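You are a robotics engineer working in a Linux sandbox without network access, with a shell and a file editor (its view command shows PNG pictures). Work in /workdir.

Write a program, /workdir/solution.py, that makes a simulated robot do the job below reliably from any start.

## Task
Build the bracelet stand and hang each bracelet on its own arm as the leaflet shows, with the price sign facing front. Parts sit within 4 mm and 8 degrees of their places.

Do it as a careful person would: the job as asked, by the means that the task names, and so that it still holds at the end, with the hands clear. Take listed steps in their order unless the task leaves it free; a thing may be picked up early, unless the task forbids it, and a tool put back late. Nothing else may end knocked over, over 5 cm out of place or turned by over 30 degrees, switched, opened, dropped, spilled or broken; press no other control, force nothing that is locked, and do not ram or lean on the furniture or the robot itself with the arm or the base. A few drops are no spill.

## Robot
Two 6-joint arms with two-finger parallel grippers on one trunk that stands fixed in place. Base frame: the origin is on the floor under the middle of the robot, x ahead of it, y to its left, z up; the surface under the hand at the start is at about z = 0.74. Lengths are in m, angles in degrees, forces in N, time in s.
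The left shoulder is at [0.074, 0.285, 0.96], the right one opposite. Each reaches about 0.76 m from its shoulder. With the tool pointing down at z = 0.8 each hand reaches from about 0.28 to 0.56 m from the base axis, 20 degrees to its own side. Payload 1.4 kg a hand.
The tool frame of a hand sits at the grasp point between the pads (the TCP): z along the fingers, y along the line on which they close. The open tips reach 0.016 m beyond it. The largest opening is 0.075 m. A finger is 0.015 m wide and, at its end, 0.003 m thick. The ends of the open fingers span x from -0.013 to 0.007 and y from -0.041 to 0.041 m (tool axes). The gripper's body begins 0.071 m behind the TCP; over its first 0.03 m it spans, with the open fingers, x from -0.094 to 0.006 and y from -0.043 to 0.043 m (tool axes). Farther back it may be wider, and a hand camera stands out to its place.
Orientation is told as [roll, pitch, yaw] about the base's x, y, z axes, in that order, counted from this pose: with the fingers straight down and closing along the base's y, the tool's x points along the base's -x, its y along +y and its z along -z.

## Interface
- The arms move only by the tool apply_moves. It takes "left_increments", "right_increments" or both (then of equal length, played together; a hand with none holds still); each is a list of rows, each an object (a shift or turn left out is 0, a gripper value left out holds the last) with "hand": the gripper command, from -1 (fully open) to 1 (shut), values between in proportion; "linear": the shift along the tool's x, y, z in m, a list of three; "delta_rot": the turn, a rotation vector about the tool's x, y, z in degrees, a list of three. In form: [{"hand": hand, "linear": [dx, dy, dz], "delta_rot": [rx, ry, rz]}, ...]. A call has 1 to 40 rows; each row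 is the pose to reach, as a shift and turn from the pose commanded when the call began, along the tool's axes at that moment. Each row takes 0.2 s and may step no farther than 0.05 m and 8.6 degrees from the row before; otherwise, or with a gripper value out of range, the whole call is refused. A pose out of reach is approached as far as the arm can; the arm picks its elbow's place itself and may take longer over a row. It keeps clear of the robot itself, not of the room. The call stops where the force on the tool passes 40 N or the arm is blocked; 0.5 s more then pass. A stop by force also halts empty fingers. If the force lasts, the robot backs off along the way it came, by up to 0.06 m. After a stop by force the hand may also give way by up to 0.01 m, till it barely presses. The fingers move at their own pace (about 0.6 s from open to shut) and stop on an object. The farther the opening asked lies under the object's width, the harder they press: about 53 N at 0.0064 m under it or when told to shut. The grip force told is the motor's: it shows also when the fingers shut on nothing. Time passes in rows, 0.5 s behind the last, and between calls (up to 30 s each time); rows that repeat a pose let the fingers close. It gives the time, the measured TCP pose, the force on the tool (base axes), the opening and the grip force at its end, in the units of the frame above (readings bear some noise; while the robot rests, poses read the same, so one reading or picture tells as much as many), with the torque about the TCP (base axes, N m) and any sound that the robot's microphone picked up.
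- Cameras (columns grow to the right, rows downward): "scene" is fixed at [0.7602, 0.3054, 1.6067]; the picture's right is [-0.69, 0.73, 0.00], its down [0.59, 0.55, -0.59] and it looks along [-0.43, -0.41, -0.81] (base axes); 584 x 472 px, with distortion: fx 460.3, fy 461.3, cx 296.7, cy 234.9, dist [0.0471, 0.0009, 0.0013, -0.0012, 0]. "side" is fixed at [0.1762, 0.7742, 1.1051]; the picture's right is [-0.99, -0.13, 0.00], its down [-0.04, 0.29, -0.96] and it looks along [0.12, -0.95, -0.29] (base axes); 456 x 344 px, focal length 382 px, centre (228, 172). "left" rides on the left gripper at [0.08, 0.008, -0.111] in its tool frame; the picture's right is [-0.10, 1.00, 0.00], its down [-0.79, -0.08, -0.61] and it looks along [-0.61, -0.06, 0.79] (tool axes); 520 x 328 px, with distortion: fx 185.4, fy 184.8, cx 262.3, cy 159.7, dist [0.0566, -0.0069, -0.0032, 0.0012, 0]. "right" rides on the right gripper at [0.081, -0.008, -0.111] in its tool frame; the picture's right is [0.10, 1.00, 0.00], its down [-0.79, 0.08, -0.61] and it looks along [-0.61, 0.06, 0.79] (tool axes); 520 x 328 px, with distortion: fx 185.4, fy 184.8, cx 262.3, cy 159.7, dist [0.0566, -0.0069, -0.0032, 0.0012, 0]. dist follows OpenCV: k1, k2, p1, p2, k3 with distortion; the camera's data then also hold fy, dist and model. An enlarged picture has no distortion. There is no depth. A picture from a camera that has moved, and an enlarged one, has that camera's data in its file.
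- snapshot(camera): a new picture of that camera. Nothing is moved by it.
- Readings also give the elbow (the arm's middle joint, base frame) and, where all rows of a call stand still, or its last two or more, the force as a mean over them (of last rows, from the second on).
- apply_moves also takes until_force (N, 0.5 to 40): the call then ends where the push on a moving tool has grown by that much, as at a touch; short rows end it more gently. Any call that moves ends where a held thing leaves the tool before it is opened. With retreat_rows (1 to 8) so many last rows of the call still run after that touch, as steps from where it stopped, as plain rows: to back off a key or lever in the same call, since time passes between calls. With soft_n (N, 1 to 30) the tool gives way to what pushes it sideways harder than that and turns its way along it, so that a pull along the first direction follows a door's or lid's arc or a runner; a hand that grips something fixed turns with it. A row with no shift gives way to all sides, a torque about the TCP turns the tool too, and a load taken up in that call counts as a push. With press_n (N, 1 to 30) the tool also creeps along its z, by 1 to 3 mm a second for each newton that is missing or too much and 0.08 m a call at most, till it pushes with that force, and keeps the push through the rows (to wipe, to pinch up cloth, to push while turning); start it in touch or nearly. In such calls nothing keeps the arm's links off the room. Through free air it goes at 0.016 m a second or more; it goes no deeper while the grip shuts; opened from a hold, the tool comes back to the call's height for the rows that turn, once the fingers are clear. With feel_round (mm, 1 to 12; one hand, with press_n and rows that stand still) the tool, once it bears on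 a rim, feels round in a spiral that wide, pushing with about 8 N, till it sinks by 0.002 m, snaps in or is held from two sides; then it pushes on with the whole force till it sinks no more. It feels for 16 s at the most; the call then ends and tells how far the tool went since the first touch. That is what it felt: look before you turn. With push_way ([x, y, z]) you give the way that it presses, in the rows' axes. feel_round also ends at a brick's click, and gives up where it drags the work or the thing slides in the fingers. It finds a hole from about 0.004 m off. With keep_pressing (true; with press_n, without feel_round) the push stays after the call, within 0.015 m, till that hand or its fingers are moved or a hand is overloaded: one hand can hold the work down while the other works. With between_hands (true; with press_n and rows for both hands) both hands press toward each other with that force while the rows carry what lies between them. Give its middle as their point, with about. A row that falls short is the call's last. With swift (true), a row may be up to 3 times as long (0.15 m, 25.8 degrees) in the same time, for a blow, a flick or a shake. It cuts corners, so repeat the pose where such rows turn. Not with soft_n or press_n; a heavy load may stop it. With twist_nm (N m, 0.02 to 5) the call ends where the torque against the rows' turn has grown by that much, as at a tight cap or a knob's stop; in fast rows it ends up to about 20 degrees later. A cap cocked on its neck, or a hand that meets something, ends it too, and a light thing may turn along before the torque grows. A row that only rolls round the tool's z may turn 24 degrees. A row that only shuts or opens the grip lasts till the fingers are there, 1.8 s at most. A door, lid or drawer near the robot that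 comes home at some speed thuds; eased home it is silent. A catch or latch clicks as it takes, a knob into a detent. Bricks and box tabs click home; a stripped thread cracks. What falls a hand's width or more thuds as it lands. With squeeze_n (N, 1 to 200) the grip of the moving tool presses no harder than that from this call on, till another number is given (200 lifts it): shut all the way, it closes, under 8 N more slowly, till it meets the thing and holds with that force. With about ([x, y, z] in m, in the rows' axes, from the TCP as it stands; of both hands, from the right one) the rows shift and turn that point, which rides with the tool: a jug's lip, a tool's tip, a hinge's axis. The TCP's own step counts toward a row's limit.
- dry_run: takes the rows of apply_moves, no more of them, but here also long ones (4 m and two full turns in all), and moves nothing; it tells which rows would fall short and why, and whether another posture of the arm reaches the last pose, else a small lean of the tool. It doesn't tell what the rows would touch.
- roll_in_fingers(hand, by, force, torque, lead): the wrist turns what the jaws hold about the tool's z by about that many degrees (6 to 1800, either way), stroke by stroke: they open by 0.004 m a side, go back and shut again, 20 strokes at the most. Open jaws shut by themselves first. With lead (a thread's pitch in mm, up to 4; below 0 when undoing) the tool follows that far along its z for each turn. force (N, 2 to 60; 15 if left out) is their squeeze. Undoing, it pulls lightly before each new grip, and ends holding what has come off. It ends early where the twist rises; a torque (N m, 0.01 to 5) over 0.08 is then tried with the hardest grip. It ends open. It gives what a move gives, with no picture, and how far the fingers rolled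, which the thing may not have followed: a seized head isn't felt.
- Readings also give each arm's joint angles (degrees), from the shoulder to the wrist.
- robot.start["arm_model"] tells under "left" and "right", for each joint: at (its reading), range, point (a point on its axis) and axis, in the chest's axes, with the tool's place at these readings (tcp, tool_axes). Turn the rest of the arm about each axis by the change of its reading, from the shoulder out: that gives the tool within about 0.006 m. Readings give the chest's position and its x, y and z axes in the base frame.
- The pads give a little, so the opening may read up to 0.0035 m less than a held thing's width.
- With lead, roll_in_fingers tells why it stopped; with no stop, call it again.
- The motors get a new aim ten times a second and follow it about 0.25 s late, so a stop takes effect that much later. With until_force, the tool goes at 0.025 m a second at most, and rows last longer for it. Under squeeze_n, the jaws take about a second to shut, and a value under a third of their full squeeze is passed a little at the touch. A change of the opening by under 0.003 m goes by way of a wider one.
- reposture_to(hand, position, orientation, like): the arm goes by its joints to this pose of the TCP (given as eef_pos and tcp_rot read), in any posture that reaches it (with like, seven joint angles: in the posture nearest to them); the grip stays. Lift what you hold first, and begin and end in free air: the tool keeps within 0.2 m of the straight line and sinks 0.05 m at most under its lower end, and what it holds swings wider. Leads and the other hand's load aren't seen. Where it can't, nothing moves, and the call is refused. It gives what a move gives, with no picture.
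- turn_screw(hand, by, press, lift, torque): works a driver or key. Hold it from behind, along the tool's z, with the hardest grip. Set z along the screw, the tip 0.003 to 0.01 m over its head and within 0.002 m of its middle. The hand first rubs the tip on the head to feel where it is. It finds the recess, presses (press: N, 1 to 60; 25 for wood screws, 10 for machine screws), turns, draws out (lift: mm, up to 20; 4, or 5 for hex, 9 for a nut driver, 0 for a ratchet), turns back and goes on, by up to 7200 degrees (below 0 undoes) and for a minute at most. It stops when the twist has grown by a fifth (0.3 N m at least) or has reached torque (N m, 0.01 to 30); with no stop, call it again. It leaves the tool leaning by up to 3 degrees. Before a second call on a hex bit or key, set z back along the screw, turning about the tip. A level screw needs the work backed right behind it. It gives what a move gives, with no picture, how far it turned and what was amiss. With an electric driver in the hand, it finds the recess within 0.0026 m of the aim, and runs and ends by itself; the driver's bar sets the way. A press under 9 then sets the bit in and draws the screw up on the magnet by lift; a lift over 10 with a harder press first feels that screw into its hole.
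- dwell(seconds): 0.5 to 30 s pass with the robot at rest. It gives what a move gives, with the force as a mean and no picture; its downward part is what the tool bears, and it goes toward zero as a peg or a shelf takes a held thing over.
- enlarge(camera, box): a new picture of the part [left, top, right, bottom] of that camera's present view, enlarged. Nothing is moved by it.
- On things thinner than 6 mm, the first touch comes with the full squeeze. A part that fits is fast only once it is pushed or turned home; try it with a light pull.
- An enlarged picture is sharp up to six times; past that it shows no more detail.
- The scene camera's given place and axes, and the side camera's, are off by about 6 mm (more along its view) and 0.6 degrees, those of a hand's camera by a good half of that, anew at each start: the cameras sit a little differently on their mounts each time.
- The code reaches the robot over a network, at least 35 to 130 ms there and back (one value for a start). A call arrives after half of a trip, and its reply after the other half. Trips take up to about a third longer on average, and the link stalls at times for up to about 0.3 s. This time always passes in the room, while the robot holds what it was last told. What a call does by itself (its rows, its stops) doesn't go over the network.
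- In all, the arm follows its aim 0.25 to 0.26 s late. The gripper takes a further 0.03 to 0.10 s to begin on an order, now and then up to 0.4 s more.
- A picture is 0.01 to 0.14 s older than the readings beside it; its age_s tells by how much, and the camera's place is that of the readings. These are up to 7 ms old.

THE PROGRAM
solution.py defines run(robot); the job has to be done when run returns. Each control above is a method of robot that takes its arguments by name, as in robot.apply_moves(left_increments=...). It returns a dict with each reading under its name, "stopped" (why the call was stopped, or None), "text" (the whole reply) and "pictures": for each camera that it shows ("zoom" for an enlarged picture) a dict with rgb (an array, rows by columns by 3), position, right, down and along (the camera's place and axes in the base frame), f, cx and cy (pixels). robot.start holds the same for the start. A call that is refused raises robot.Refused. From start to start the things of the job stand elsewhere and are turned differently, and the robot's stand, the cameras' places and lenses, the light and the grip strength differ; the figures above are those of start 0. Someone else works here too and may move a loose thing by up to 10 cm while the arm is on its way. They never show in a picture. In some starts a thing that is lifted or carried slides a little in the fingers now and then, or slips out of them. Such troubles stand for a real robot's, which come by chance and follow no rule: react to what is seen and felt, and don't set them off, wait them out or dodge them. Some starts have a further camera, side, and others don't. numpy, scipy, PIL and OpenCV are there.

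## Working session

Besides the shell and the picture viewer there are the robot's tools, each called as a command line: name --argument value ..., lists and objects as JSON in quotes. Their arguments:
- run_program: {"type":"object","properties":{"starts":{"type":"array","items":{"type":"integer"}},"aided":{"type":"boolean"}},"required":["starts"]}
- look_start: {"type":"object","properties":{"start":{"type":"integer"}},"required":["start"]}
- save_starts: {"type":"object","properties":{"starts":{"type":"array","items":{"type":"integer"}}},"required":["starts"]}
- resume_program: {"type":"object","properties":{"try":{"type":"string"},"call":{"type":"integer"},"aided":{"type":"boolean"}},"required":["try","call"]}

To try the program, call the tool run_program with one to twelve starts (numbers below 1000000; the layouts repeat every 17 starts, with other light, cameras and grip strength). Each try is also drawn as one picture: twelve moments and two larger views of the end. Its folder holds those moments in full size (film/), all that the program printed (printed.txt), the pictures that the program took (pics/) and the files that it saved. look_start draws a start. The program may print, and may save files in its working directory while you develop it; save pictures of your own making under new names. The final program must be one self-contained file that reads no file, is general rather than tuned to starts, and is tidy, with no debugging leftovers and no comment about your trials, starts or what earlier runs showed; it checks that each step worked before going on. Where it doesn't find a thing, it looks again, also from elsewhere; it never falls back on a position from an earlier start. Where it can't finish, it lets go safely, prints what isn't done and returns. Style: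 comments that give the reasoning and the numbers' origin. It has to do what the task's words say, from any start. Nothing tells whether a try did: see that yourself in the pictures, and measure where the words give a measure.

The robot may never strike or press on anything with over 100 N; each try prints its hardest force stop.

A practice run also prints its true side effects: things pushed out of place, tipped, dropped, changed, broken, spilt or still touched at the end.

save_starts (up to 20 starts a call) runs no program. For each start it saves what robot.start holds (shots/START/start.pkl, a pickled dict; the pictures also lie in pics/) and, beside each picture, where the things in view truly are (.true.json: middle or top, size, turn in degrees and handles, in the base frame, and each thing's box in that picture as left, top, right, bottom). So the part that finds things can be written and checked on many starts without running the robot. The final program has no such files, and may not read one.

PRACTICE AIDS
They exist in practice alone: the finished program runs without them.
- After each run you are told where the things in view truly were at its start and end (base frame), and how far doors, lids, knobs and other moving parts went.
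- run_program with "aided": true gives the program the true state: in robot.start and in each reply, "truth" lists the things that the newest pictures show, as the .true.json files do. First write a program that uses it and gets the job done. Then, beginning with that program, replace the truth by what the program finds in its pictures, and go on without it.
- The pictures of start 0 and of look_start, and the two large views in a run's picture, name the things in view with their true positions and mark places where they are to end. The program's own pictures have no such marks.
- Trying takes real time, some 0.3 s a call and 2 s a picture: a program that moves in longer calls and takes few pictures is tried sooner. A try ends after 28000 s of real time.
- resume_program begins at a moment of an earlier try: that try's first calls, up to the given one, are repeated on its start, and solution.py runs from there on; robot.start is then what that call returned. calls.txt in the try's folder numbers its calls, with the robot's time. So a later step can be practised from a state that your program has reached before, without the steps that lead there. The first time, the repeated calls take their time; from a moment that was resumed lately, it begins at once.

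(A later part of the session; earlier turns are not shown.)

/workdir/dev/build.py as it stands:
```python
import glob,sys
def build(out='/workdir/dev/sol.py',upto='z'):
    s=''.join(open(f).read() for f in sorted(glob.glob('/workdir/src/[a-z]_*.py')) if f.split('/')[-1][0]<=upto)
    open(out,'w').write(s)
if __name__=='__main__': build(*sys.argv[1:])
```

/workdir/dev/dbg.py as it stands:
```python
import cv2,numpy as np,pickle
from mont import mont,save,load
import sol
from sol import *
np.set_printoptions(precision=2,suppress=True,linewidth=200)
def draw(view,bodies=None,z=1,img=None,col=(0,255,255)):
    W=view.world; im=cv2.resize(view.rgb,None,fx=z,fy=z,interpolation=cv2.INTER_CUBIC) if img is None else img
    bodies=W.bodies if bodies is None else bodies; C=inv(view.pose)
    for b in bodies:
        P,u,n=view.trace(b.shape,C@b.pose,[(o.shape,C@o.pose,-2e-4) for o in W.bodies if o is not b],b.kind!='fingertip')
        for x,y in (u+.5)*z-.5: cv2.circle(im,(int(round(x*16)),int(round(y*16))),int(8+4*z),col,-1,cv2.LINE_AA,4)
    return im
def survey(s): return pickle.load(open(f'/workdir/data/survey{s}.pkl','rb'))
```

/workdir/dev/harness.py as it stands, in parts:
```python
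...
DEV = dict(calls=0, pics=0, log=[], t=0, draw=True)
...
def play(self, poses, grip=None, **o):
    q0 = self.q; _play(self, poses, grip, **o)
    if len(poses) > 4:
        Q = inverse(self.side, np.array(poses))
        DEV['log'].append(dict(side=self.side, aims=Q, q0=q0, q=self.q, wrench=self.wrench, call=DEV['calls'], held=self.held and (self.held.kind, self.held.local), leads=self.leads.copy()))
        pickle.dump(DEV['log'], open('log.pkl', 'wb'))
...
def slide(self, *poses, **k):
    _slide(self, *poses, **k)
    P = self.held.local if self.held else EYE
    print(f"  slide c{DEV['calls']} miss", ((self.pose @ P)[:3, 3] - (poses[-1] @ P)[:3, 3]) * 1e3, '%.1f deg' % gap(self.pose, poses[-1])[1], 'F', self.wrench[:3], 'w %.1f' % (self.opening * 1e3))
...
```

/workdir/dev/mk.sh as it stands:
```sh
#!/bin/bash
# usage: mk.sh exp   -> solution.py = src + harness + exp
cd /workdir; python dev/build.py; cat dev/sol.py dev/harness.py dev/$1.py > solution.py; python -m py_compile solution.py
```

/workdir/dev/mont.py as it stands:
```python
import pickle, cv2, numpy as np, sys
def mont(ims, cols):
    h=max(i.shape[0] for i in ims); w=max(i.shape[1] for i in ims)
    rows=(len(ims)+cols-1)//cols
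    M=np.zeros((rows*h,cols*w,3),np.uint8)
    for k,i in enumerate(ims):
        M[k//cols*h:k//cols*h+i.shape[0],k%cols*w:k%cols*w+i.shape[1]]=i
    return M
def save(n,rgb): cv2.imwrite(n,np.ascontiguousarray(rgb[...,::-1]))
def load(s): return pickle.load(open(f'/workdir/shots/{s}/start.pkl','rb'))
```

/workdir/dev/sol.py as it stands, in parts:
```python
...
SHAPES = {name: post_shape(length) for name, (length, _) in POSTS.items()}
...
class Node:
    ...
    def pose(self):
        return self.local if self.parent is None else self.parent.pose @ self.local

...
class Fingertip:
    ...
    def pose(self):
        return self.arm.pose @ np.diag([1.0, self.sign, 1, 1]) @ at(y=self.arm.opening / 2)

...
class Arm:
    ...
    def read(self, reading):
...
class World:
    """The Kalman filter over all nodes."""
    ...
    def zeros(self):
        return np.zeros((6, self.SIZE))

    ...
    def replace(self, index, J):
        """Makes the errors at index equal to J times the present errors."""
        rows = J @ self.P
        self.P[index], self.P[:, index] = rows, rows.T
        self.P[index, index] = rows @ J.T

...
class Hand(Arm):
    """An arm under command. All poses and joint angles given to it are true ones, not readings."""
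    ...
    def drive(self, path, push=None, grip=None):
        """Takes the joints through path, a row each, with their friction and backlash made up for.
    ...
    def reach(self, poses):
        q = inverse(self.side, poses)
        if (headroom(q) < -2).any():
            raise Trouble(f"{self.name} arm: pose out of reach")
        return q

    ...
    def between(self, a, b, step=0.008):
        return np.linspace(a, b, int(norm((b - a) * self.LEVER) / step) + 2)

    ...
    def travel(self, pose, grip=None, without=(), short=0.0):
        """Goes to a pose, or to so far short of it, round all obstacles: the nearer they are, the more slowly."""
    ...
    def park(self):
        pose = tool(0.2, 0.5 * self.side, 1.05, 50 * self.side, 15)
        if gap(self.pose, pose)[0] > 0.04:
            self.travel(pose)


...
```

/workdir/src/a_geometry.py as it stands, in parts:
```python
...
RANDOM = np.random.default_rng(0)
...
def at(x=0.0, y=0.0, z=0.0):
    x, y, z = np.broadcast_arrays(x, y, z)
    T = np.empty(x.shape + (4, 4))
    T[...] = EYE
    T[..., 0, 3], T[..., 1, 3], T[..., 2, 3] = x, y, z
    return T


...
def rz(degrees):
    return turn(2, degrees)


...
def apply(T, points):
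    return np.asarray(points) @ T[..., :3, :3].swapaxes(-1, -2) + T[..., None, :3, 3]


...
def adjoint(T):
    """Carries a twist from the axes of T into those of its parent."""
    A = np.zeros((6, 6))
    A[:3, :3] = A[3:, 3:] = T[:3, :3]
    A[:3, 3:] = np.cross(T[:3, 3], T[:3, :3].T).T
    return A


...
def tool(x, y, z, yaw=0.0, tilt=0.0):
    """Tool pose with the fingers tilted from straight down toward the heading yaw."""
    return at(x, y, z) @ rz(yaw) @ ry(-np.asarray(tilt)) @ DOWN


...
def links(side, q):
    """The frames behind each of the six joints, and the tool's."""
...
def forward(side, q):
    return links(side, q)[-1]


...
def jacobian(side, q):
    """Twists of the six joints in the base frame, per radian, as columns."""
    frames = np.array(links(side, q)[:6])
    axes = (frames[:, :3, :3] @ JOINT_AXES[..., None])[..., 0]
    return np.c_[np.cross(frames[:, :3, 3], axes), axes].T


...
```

```bash
cd /workdir/dev; cat > t25.py <<'E'
from dbg import *
import sys,glob
for d in sorted(glob.glob(f'../runs/{sys.argv[1]}*')):
    L=pickle.load(open(d+'/log.pkl','rb')); print(d)
    for e in L:
        if e['call']<int(sys.argv[2]) or e['call']>int(sys.argv[3]) or e['side']!=-1: continue
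        A=e['aims']; lead=A[-3]-e['q']; dq=e['q']-e['q0']; way=np.sign(np.round(A[-3]-A[-1],2))
        print(e['call'],'H' if e['held'] else '-',' '.join('%6.2f%s%5.2f|'%(a,'+0-'[int(1-w)],l) for a,w,l in zip(dq,way,lead)))
    print(e['q'])
E
python t25.py 019_start[49] 41 73
```

```text
../runs/019_start4
41 -  -0.020 0.05|   2.88+ 1.25|  -0.93--1.15|  -2.16--1.22|  -0.00--1.08|  -0.02--0.88|
43 -  -0.140 0.13|   2.80+ 1.47|  -0.36--1.73|  -2.56--0.66|  -0.30--0.87|  -0.40--0.64|
45 H  -0.060 0.10|  -0.59--2.06|  -5.16--1.32|   7.15+ 0.49|  -0.060 0.15|  -0.040 0.10|
47 H  40.72+ 0.27|   1.74+ 1.29| -11.29--1.57|  13.52+ 0.68|  16.16+ 1.08|  31.93+ 0.82|
50 H   5.48+ 0.43|   3.99+ 1.41|  -2.63--1.68|   0.81+ 0.73|   2.73+ 1.57|   5.12+ 0.71|
51 H  -0.030 0.03|   1.88+ 1.58|  -5.85--1.91|   3.71+ 1.03|   0.25+ 1.49|  -0.71--0.56|
52 H   0.13+ 0.55|  -0.82--2.06|   5.71+ 0.44|  -3.66--1.02|   0.14+ 1.55|   0.60+ 1.00|
53 H  -0.33--0.47|  -0.06--2.35|   2.48+ 0.76|  -2.61--1.31|   0.25+ 1.21|  -0.070 0.13|
54 H  -0.23--0.44|  -1.58--1.91|  -4.04--1.27|   4.90+ 0.56|  -0.64--0.59|  -0.64--0.56|
55 H  -0.39--0.43|   0.33+ 1.24|   2.77+ 0.41|  -3.19--1.02|   0.070 0.23|  -0.19--0.68|
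56 H   0.77+ 0.52|   0.67+ 1.19|   1.58+ 0.36|  -2.19--0.92|   0.30+ 1.46|   0.88+ 0.87|
57 H   0.23+ 0.56|   0.29+ 1.24|  -7.00--1.02|   6.68+ 0.30|   0.11+ 1.51|   0.11+ 1.00|
58 H  -0.75--0.58|  -0.13--2.17|   4.11+ 0.66|  -3.75--1.34|  -0.44--0.69|  -0.69--0.90|
59 H   0.65+ 0.45|  -0.14--1.91|   2.64+ 0.56|  -2.74--1.17|   0.57+ 1.28|   0.87+ 0.58|
60 H   0.21+ 0.42|   0.11--1.96|  -5.99--1.09|   6.21+ 0.23|  -0.030 0.37|  -0.50--0.69|
61 H  -0.81--0.58|  -0.16--2.14|   3.41+ 0.86|  -3.56--1.42|  -0.47--0.71|  -0.57--0.66|
62 H   0.57+ 0.45|  -0.07--1.94|   2.41+ 0.80|  -2.47--1.45|   0.56+ 1.21|   0.83+ 0.72|
66 H  -0.010 0.02|  -0.72--1.70|   3.44+ 0.52|  -3.18--1.45|  -0.49--0.75|  -0.61--0.92|
73 H  -0.010-0.06|  -0.14--1.87|   0.98+ 1.02|  -1.25--1.31|   0.42+ 1.38|   0.57+ 0.73|
[33.83 36.82 76.15 46.5  21.21 37.93]
../runs/019_start9
41 -   0.070-0.10|   3.08+ 1.35|  -1.77--1.15|  -1.60--0.83|  -0.35--0.87|  -0.41--0.74|
43 -  -0.34--0.68|   2.06+ 1.60|  -0.26--0.80|  -2.25--0.93|  -0.18--0.80|  -0.17--0.95|
45 H   0.080-0.08|  -0.09--1.59|  -6.23--1.31|   7.58+ 0.65|   0.080-0.06|   0.040-0.04|
47 H  36.04+ 0.64|   4.73+ 1.24| -14.44--1.07|   9.66--1.22|   4.30+ 0.71|   9.69+ 0.87|
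50 H   5.40+ 0.65|   0.79+ 1.19|   1.85+ 0.73|  -2.99--1.47|   0.78+ 0.89|   2.18+ 0.75|
51 H  -0.79--0.60|   1.00+ 1.03|  -5.13--0.58|   3.98+ 0.09|  -0.63--0.47|  -0.80--0.97|
52 H   0.51+ 0.65|  -0.14--1.99|   4.60+ 0.88|  -4.10--1.38|   0.56+ 0.88|   0.34+ 0.92|
53 H   0.24+ 0.69|  -0.16--2.40|   3.50+ 1.08|  -3.02--1.51|   0.21+ 0.82|   0.11+ 1.09|
54 H   0.11+ 0.64|   0.45+ 1.08|  -7.95--1.04|   6.70+ 0.61|  -0.030 0.14|   0.26+ 0.88|
55 H   0.07+ 0.64|  -0.23--2.64|   5.04+ 0.93|  -3.87--1.49|   0.07+ 0.84|   0.10+ 0.85|
56 H  -0.42--0.65|  -0.30--2.80|   2.76+ 1.28|  -2.65--1.80|   0.070-0.02|  -0.24--1.16|
57 H   0.49+ 0.61|  -0.11--2.48|  -5.94--1.10|   5.81+ 0.57|  -0.020 0.06|  -0.060-0.00|
58 H  -0.50--0.61|   0.06--2.40|   2.40+ 1.16|  -2.83--1.73|  -0.60--0.44|  -0.43--0.72|
59 H   0.040-0.04|  -0.42--2.58|   4.24+ 0.71|  -3.59--1.38|   0.52+ 0.80|   0.69+ 0.77|
60 H   0.60+ 0.60|  -1.69--2.56|  -3.61--0.89|   5.23+ 0.42|   0.09+ 0.85|   0.07+ 0.95|
61 H  -0.81--0.67|   2.23+ 1.24|  -1.60--1.13|  -1.43--1.53|  -0.55--0.56|  -0.88--0.73|
62 H   0.43+ 0.67|  -0.80--2.67|   4.57+ 1.24|  -3.47--1.65|   0.44+ 0.81|   0.61+ 0.95|
66 H  -0.81--0.67|   3.35+ 1.39|  -4.94--1.02|   2.87+ 0.51|  -1.41--0.55|  -0.93--0.96|
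70 H   0.31+ 0.71|   0.47+ 1.78|  -0.09--1.27|  -1.50--0.56|   0.030 0.13|   0.64+ 0.96|
[36.91 47.85 50.48 54.66 11.34 23.44]
```

```bash
cd /workdir; python - <<'E'
p='dev/harness.py'; s=open(p).read()
s=s.replace("leads=self.leads.copy())","leads=self.leads.copy(), raw={k[len(self.name)+1:]: v for k, v in DEV['reply'].items() if k.startswith(self.name)})")
open(p,'w').write(s)
E
cat > dev/exp5.py <<'E'
def run(robot):
    W=World(robot); Hand.slide=_slide
    for h in W.arms:
        x,y,_=h.pose[:3,3]; h.drive(h.between(h.angles,h.reach(tool(x-.02,y,1.02,0,6)),.02)[1:]); h.park()
    for h in W.arms:
        for x,y,z,yaw,tilt in [(.33,.2,1.0,-10,5),(.45,.1,1.02,-20,35),(.56,.1,1.04,-25,60),(.62,.25,1.1,0,80),(.38,.0,1.0,-45,25)]:
            P=tool(x,y*h.side,z,yaw*h.side,tilt)
            try:
                h.travel(P)
                for k in range(12):
                    h.slide(at(*(RANDOM.normal(0,.004,3)+[0,0,.012*(k%3-1)]))@P,step=.002)
            except Trouble as e: print(e)
        h.park()
E
bash dev/mk.sh exp5; cat > dev/t26.py <<'E'
from dbg import *
import sys,glob
for d in sorted(glob.glob(f'../runs/{sys.argv[1]}*')):
    L=pickle.load(open(d+'/log.pkl','rb')); print(d)
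    for side in (1,-1):
        E=[e for e in L if e['side']==side]
        J=np.array([np.array(e['raw']['joint angles'])[[0,1,3,4,5,6]] for e in E]); Q=np.array([e['q'] for e in E])
        J[:,4]-=90
        sg=np.sign([np.polyfit(Q[:,j],J[:,j],1)[0] for j in range(6)]); D=J*sg-Q
        print(side,sg,'mean',D.mean(0),'std',D.std(0),'step std',np.diff(D,axis=0).std(0)/1.41)
        print(np.corrcoef(D.T)[1:4,1:4].ravel())
E
```

```text
(no output)
```

run_program --starts '[3,9]'

```text
start 3: the program ran to its end; ended at 502 s after 136 calls; force stops 0; side effects: none; picture: runs/020_start3/film.png
truly, at the start (base frame, m): stand base middle [0.349, -0.124, 0.753], turned -96.0 degrees; short post middle [0.666, -0.324, 0.785], turned -137.0 degrees; linen bracelet bar middle [0.399, 0.131, 0.756], turned -90.0 degrees; medium post middle [0.469, -0.301, 0.818], turned -97.0 degrees; linen bracelet bar middle [0.451, 0.212, 0.756], turned 92.0 degrees; tall post middle [0.451, -0.44, 0.846], turned -97.0 degrees; linen bracelet bar middle [0.517, 0.218, 0.756], turned -88.0 degrees; red stone bracelet middle [0.258, -0.402, 0.786], turned -87.0 degrees; orange stone bracelet middle [0.268, 0.095, 0.786], turned -80.0 degrees; green stone bracelet middle [0.259, 0.149, 0.786], turned -80.0 degrees; black stone bracelet middle [0.253, -0.292, 0.786], turned -87.0 degrees; blue stone bracelet middle [0.255, -0.347, 0.786], turned -87.0 degrees; pink stone bracelet middle [0.278, 0.038, 0.786], turned -80.0 degrees; bracelet price sign middle [0.398, -0.322, 0.779], turned -97.0 degrees; ring cone middle [0.595, -0.289, 0.776], turned -142.0 degrees; bracelet holder middle [0.268, 0.094, 0.754], turned -80.0 degrees
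truly, at the end (base frame, m): stand base middle [0.349, -0.124, 0.753], turned -96.0 degrees; short post middle [0.666, -0.324, 0.785], turned -137.0 degrees; linen bracelet bar middle [0.399, 0.131, 0.756], turned -90.0 degrees; medium post middle [0.469, -0.301, 0.818], turned -97.0 degrees; linen bracelet bar middle [0.451, 0.212, 0.756], turned 92.0 degrees; tall post middle [0.451, -0.44, 0.846], turned -97.0 degrees; linen bracelet bar middle [0.517, 0.218, 0.756], turned -88.0 degrees; red stone bracelet middle [0.258, -0.402, 0.786], turned -87.0 degrees; orange stone bracelet middle [0.268, 0.095, 0.786], turned -80.0 degrees; green stone bracelet middle [0.259, 0.149, 0.786], turned -80.0 degrees; black stone bracelet middle [0.253, -0.292, 0.786], turned -87.0 degrees; blue stone bracelet middle [0.255, -0.347, 0.786], turned -87.0 degrees; pink stone bracelet middle [0.278, 0.038, 0.786], turned -80.0 degrees; bracelet price sign middle [0.398, -0.322, 0.779], turned -97.0 degrees; ring cone middle [0.595, -0.289, 0.776], turned -142.0 degrees; bracelet holder middle [0.255, -0.349, 0.754], turned -87.0 degrees

start 9: the program ran to its end; ended at 497 s after 136 calls; force stops 0; side effects: none; picture: runs/020_start9/film.png
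truly, at the start (base frame, m): stand base middle [0.388, -0.011, 0.753], turned -79.0 degrees; short post middle [0.426, -0.277, 0.785], turned 124.0 degrees; linen bracelet bar middle [0.426, 0.267, 0.756], turned -93.0 degrees; medium post middle [0.604, -0.212, 0.818], turned -108.0 degrees; linen bracelet bar middle [0.497, 0.271, 0.756], turned -101.0 degrees; tall post middle [0.561, -0.345, 0.846], turned -108.0 degrees; linen bracelet bar middle [0.591, 0.128, 0.756], turned 79.0 degrees; red stone bracelet middle [0.307, -0.32, 0.786], turned -69.0 degrees; orange stone bracelet middle [0.331, 0.227, 0.786], turned -96.0 degrees; green stone bracelet middle [0.337, 0.282, 0.786], turned -96.0 degrees; black stone bracelet middle [0.267, -0.217, 0.786], turned -69.0 degrees; blue stone bracelet middle [0.287, -0.269, 0.786], turned -69.0 degrees; pink stone bracelet middle [0.325, 0.17, 0.786], turned -96.0 degrees; bracelet price sign middle [0.53, -0.219, 0.779], turned -108.0 degrees; ring cone middle [0.394, -0.374, 0.776], turned -26.0 degrees; bracelet holder middle [0.331, 0.226, 0.754], turned -96.0 degrees
truly, at the end (base frame, m): stand base middle [0.388, -0.011, 0.753], turned -79.0 degrees; short post middle [0.426, -0.277, 0.785], turned 124.0 degrees; linen bracelet bar middle [0.426, 0.267, 0.756], turned -93.0 degrees; medium post middle [0.604, -0.212, 0.818], turned -108.0 degrees; linen bracelet bar middle [0.497, 0.271, 0.756], turned -101.0 degrees; tall post middle [0.561, -0.345, 0.846], turned -108.0 degrees; linen bracelet bar middle [0.591, 0.128, 0.756], turned 79.0 degrees; red stone bracelet middle [0.307, -0.32, 0.786], turned -69.0 degrees; orange stone bracelet middle [0.331, 0.227, 0.786], turned -96.0 degrees; green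 stone bracelet middle [0.337, 0.282, 0.786], turned -96.0 degrees; black stone bracelet middle [0.267, -0.217, 0.786], turned -69.0 degrees; blue stone bracelet middle [0.287, -0.269, 0.786], turned -69.0 degrees; pink stone bracelet middle [0.325, 0.17, 0.786], turned -96.0 degrees; bracelet price sign middle [0.53, -0.219, 0.779], turned -108.0 degrees; ring cone middle [0.394, -0.374, 0.776], turned -26.0 degrees; bracelet holder middle [0.288, -0.27, 0.754], turned -69.0 degrees
```

```bash
cd /workdir/dev; python t26.py 020
```

```text
../runs/020_start3
1 [-1.  1.  1.  1. -1. -1.] mean [-0.    0.   -0.01  0.01  0.   -0.  ] std [0.03 0.05 0.07 0.06 0.05 0.04] step std [0.03 0.05 0.07 0.06 0.05 0.04]
[ 1.   -0.66  0.46 -0.66  1.   -0.66  0.46 -0.66  1.  ]
-1 [1. 1. 1. 1. 1. 1.] mean [ 0.    0.    0.01 -0.01 -0.01  0.  ] std [0.03 0.05 0.06 0.07 0.05 0.04] step std [0.04 0.04 0.06 0.07 0.06 0.04]
[ 1.   -0.62  0.44 -0.62  1.   -0.7   0.44 -0.7   1.  ]
../runs/020_start9
1 [-1.  1.  1.  1. -1. -1.] mean [ 0.01  0.   -0.    0.01  0.01 -0.  ] std [0.03 0.04 0.05 0.06 0.05 0.04] step std [0.03 0.04 0.06 0.06 0.05 0.04]
[ 1.   -0.51  0.39 -0.51  1.   -0.62  0.39 -0.62  1.  ]
-1 [1. 1. 1. 1. 1. 1.] mean [ 0.    0.   -0.01  0.01 -0.   -0.01] std [0.03 0.05 0.07 0.06 0.05 0.04] step std [0.03 0.04 0.07 0.07 0.05 0.04]
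[ 1.   -0.52  0.53 -0.52  1.   -0.71  0.53 -0.71  1.  ]
```

```bash
cd /workdir/dev; cat > t27.py <<'E'
from dbg import *
import sys,glob
def rawq(e): 
    J=np.array(e['raw']['joint angles'])[[0,1,3,4,5,6]]; J[4]-=90
    return J*([-1,1,1,1,-1,-1] if e['side']==1 else 1)
for d in sorted(glob.glob(f'../runs/{sys.argv[1]}*'))[:int(sys.argv[2])]:
    L=pickle.load(open(d+'/log.pkl','rb')); print(d)
    for side in (1,-1):
        E=[e for e in L if e['side']==side]; groups=[[]]
        for p,e in zip(E,E[1:]):
            dq=rawq(e)-rawq(p)
            if abs(dq).max()>13: groups.append([]); continue
            A=e['aims']; groups[-1].append((A[-3]-(rawq(e)+e['q'])/2,dq,np.sign(np.round(A[-3]-A[-1],2)),e['q'],A[-3]-A[-5]))
        R=[]
        for g in groups:
            if len(g)<8: continue
            l,dq,w,q,v=map(np.array,zip(*g)); ok=dq*w>.15; res=np.full(l.shape,np.nan); o=''
            for j in range(6):
                m=[]
                for s in (-1,1):
                    i=ok[:,j]&(w[:,j]==s); m.append(l[i,j].mean() if i.any() else np.nan); res[i,j]=l[i,j]-m[-1]
                o+=' %5.2f±%4.2f(%.2f)'%((m[0]+m[1])/2,(m[1]-m[0])/2,np.nanstd(res[:,j]))
            print(side,q[0,1:4].round(),o); R.append(res)
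        R=np.vstack(R)[:,1:4]; R=R[~np.isnan(R).any(1)]; print(np.corrcoef(R.T)[[0,0,1],[1,2,2]],len(R))
E
python t27.py 020 2 2>&1 | grep -v Warn
```

```text
../runs/020_start3
1 [ 9. 92. 74.]   0.01±0.54(0.09) -0.10±1.09(0.15) -0.15±1.16(0.15) -0.04±0.84(0.09) -0.13±0.68(0.04)  0.03±0.62(0.13)
1 [15. 86. 46.]   0.03±0.60(0.07) -0.14±1.38(0.11) -0.16±1.27(0.19) -0.05±1.06(0.15) -0.06±0.69(0.11)  0.04±0.61(0.10)
1 [19. 89. 12.]   0.02±0.66(0.09) -0.20±1.49(0.12) -0.31±1.12(0.25)  0.12±0.95(0.19)  0.01±0.71(0.18)  0.07±0.65(0.13)
1 [ 12. 102. -15.]   0.03±0.57(0.08) -0.13±1.40(0.12) -0.35±1.19(0.25)  0.16±1.08(0.28)  0.04±0.65(0.12)  0.06±0.68(0.09)
1 [24. 76. 55.]   0.03±0.64(0.04) -0.32±1.53(0.20) -0.03±1.20(0.39) -0.11±0.97(0.31)  0.03±0.61(0.07)  0.02±0.61(0.10)
[-0.76  0.57 -0.85] 51
-1 [ 8. 93. 74.]   0.01±0.50(0.10) -0.13±1.17(0.12) -0.27±1.10(0.22) -0.01±0.89(0.18) -0.01±0.80(0.15) -0.01±0.84(0.14)
-1 [15. 87. 44.]   0.04±0.55(0.06)  0.03±1.43(0.18) -0.46±1.33(0.23)  0.07±1.25(0.16)  0.12±0.83(0.16)  0.10±0.87(0.12)
-1 [19. 89. 12.]  -0.02±0.50(0.05) -0.20±1.52(0.14) -0.25±1.29(0.28) -0.01±1.23(0.23) -0.05±0.70(0.13)  0.01±0.79(0.09)
-1 [ 14. 101. -15.]   0.01±0.56(0.12) -0.18±1.48(0.07) -0.29±1.34(0.24)  0.03±1.30(0.23)  0.11±0.77(0.17)  0.00±0.82(0.10)
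-1 [24. 74. 56.]  -0.04±0.60(0.08) -0.12±1.58(0.22) -0.30±1.22(0.26) -0.04±1.09(0.18)  0.01±0.82(0.09) -0.08±0.91(0.15)
[-0.55  0.41 -0.82] 54
../runs/020_start9
1 [ 9. 92. 74.]   0.01±0.55(0.07) -0.17±1.15(0.12) -0.13±1.15(0.12) -0.05±0.83(0.12) -0.00±0.93(0.02)  0.06±0.76(0.09)
1 [14. 86. 46.]   0.02±0.64(0.05) -0.22±1.34(0.21) -0.15±1.12(0.24) -0.07±0.89(0.24)  0.07±0.97(0.12)  0.00±0.86(0.06)
1 [19. 89. 13.]   0.02±0.65(0.05) -0.25±1.51(0.09) -0.16±1.19(0.14) -0.06±1.00(0.16)  0.07±1.01(0.18)  0.01±0.80(0.11)
1 [ 12. 102. -14.]   0.02±0.65(0.05) -0.21±1.48(0.07) -0.23±1.24(0.22) -0.11±1.23(0.30)  0.05±1.04(0.10)  0.09±0.85(0.15)
1 [24. 76. 54.]   0.01±0.66(0.05) -0.23±1.59(0.14) -0.24±1.17(0.29)  0.00±0.95(0.20)  0.06±1.07(0.10) -0.01±0.86(0.08)
[-0.78  0.66 -0.81] 54
-1 [ 8. 93. 74.]   0.09±0.64(0.08) -0.27±1.24(0.13) -0.04±1.00(0.17) -0.11±0.87(0.12)  0.06±0.73(0.10)  0.01±0.92(0.08)
-1 [14. 87. 44.]  -0.02±0.67(0.04) -0.32±1.39(0.15)  0.02±1.06(0.22) -0.19±1.02(0.21)  0.00±0.70(0.07)  0.09±0.84(0.12)
-1 [18. 90. 11.]  -0.03±0.68(0.06) -0.30±1.60(0.10) -0.16±1.16(0.25) -0.01±1.15(0.26) -0.01±0.73(0.15) -0.06±0.92(0.12)
-1 [ 14. 101. -15.]  -0.00±0.69(0.05) -0.33±1.52(0.05) -0.06±1.11(0.18) -0.06±1.06(0.18) -0.02±0.72(0.12) -0.01±0.92(0.02)
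-1 [24. 74. 57.]   0.01±0.68(0.05) -0.25±1.54(0.11) -0.23±1.02(0.26)  0.05±0.99(0.19) -0.01±0.76(0.12)  0.12±0.92(0.14)
[-0.72  0.66 -0.89] 51
```

```bash
cd /workdir/dev; cat > t28.py <<'E'
from dbg import *
import sys,glob
def rawq(e): 
    J=np.array(e['raw']['joint angles'])[[0,1,3,4,5,6]]; J[4]-=90
    return J*([-1,1,1,1,-1,-1] if e['side']==1 else 1)
rows=[];C=[]
for d in sorted(glob.glob(f'../runs/020*')):
    L=pickle.load(open(d+'/log.pkl','rb'))
    for side in (1,-1):
        E=[e for e in L if e['side']==side]; groups=[[]]
        for p,e in zip(E,E[1:]):
            dq=rawq(e)-rawq(p)
            if abs(dq).max()>13: groups.append([]); continue
            A=e['aims']; groups[-1].append((A[-3]-(rawq(e)+e['q'])/2,dq,np.sign(np.round(A[-3]-A[-1],2)),e['q'],A[-4]-A[-5],np.ones(6)*len(A),np.sign(np.round(p['aims'][-3]-p['aims'][-1],2))))
        for g in groups:
            if len(g)<8: continue
            l,dq,w,q,v,n,pw=map(np.array,zip(*g)); ok=dq*w>.15; res=np.full(l.shape,np.nan)
            for j in range(6):
                for s in (-1,1):
                    i=ok[:,j]&(w[:,j]==s); k=i.sum()
                    if k>1: res[i,j]=(l[i,j]-l[i,j].mean())*np.sqrt(k/(k-1))
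            rows.append(np.stack([res,dq,w,v,n,pw,q],1))
            for r,qq in zip(res,q):
                if not np.isnan(r[:5]).any():
                    T=forward(side,qq); J=adjoint(rz(-qq[0])@at(*-T[:3,3]))@jacobian(side,qq); C.append(J@np.radians(np.nan_to_num(r))*[1e3,1e3,1e3,57.3,57.3,57.3])
X=np.vstack(rows); C=np.array(C); print(C.std(0),len(C)); print(np.corrcoef(C.T))
for j in range(6):
    i=~np.isnan(X[:,0,j]); res,dq,w,v,n,pw,q=X[i,:,j].T
    y=res*w; print(j,i.sum(),'std %.2f'%y.std(),*['%s %.2f'%(k,np.corrcoef(y,f)[0,1]) for k,f in dict(dq=abs(dq),v=abs(v),n=n,n2=n%2,rev=pw*w).items()],'lag1 %.2f'%np.corrcoef(res[1:],res[:-1])[0,1],'kurt %.1f'%(np.mean(y**4)/y.var()**2))
S=X[:,0]*X[:,2]; i=~np.isnan(S[:,:5]).any(1); print(np.corrcoef(S[i,:5].T)); print(np.corrcoef(X[i,0,:5].T))
E
python t28.py
```

```text
[0.48 0.53 0.93 0.11 0.17 0.14] 153
[[ 1.    0.1   0.31  0.08 -0.29  0.07]
 [ 0.1   1.    0.1   0.21 -0.15  0.44]
 [ 0.31  0.1   1.    0.04 -0.62  0.09]
 [ 0.08  0.21  0.04  1.    0.02  0.04]
 [-0.29 -0.15 -0.62  0.02  1.   -0.08]
 [ 0.07  0.44  0.09  0.04 -0.08  1.  ]]
0 217 std 0.08 dq -0.15 v -0.00 n 0.07 n2 0.06 rev 0.05 lag1 0.02 kurt 3.6
1 213 std 0.15 dq -0.01 v 0.09 n 0.10 n2 0.09 rev 0.00 lag1 0.10 kurt 3.2
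2 238 std 0.26 dq 0.04 v 0.13 n 0.02 n2 0.13 rev -0.14 lag1 0.06 kurt 3.1
3 239 std 0.23 dq -0.05 v 0.17 n -0.02 n2 0.12 rev -0.07 lag1 0.17 kurt 2.9
4 177 std 0.14 dq -0.14 v 0.13 n 0.04 n2 0.11 rev -0.11 lag1 0.25 kurt 2.8
5 192 std 0.13 dq -0.11 v 0.13 n 0.08 n2 -0.01 rev -0.07 lag1 0.01 kurt 2.6
[[ 1.    0.12 -0.09 -0.08  0.5 ]
 [ 0.12  1.    0.35  0.2   0.  ]
 [-0.09  0.35  1.    0.8  -0.16]
 [-0.08  0.2   0.8   1.   -0.09]
 [ 0.5   0.   -0.16 -0.09  1.  ]]
[[ 1.   -0.09  0.05 -0.09  0.51]
 [-0.09  1.   -0.69  0.56 -0.01]
 [ 0.05 -0.69  1.   -0.83  0.06]
 [-0.09  0.56 -0.83  1.   -0.03]
 [ 0.51 -0.01  0.06 -0.03  1.  ]]
```

```bash
cd /workdir/dev; cat > t29.py <<'E'
from dbg import *
import sys,glob
R=[]
for k,d in enumerate(sorted(glob.glob('../runs/019*')+glob.glob('../runs/020*'))):
    L=pickle.load(open(d+'/log.pkl','rb'))
    for e in L:
        A=e['aims']; w=np.sign(np.round(A[-3]-A[-1],2)); q=e['q']; side=e['side']
        if abs(A[-2]-A[-3]).max()>1e-3 or np.isnan(A).any() or (e['held'] and e['call']>66): continue
        F=links(side,q); J=jacobian(side,q)
        def tq(p,n=6):
            t=J.T@np.r_[0,0,1,np.cross(p,[0,0,1])]; t[n:]=0; return t
        load=tq(apply(F[6]@e['held'][1],[SHAPES[e['held'][0]].middle])[0]) if e['held'] else np.zeros(6)
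        hand=tq(apply(F[6],[[-.044,0,-.11]])[0]); fore=tq(apply(F[2],[[.18,0,.05]])[0],3); up=tq(apply(F[1],[[0,0,.2]])[0],2)
        ok=((q-e['q0'])*w>.15)
        R.append((np.full(6,2*k+(side>0)),A[-3]-q,w,ok,load,hand,fore,up))
R=np.array(R,float); print(R.shape)
for j in range(6):
    i=R[:,3,j]>0; arm,y,w,_,load,hand,fore,up=R[i,:,j].T
    G=R[i,5]*1.0+R[i,6]*.8+R[i,7]*.9   # gravity moment, kg m
    g=G[:,j] if j else G[:,1]
    ids=np.unique(arm); O=(arm[:,None]==ids)
    X=np.c_[w*abs(g),g*(j>0),load,O*w[:,None]]
    c=np.linalg.lstsq(X,y,rcond=None)[0]; r=y-X@c
    print(j,'k|g| %.2f sag %.2f load %.2f'%tuple(c[:3]),'f0 %.2f sd %.2f'%(c[3:].mean(),c[3:].std()),'res %.2f'%r.std(),'held %.2f'%r[load!=0].std() if j else '','g range',abs(g).min().round(2),abs(g).max().round(2),'mid sd',np.std([r[arm==a].mean() for a in ids]).round(2))
E
python t29.py
```

```text
(413, 8, 6)
0 k|g| 0.13 sag 0.00 load -0.00 f0 0.49 sd 0.06 res 0.09  g range 0.31 0.96 mid sd 0.01
1 k|g| 1.72 sag 0.33 load 0.53 f0 0.26 sd 0.05 res 0.17 held 0.22 g range 0.31 0.96 mid sd 0.07
2 k|g| 1.12 sag 0.41 load 0.18 f0 0.55 sd 0.10 res 0.28 held 0.35 g range 0.35 0.53 mid sd 0.09
3 k|g| 2.98 sag 0.17 load 6.02 f0 0.80 sd 0.08 res 0.23 held 0.24 g range 0.0 0.13 mid sd 0.03
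4 k|g| 9.75 sag 3.74 load 5.72 f0 0.73 sd 0.12 res 0.16 held 0.10 g range 0.0 0.02 mid sd 0.06
5 k|g| 0.00 sag 0.00 load 0.03 f0 0.80 sd 0.10 res 0.14 held 0.14 g range 0.0 0.0 mid sd 0.03
```

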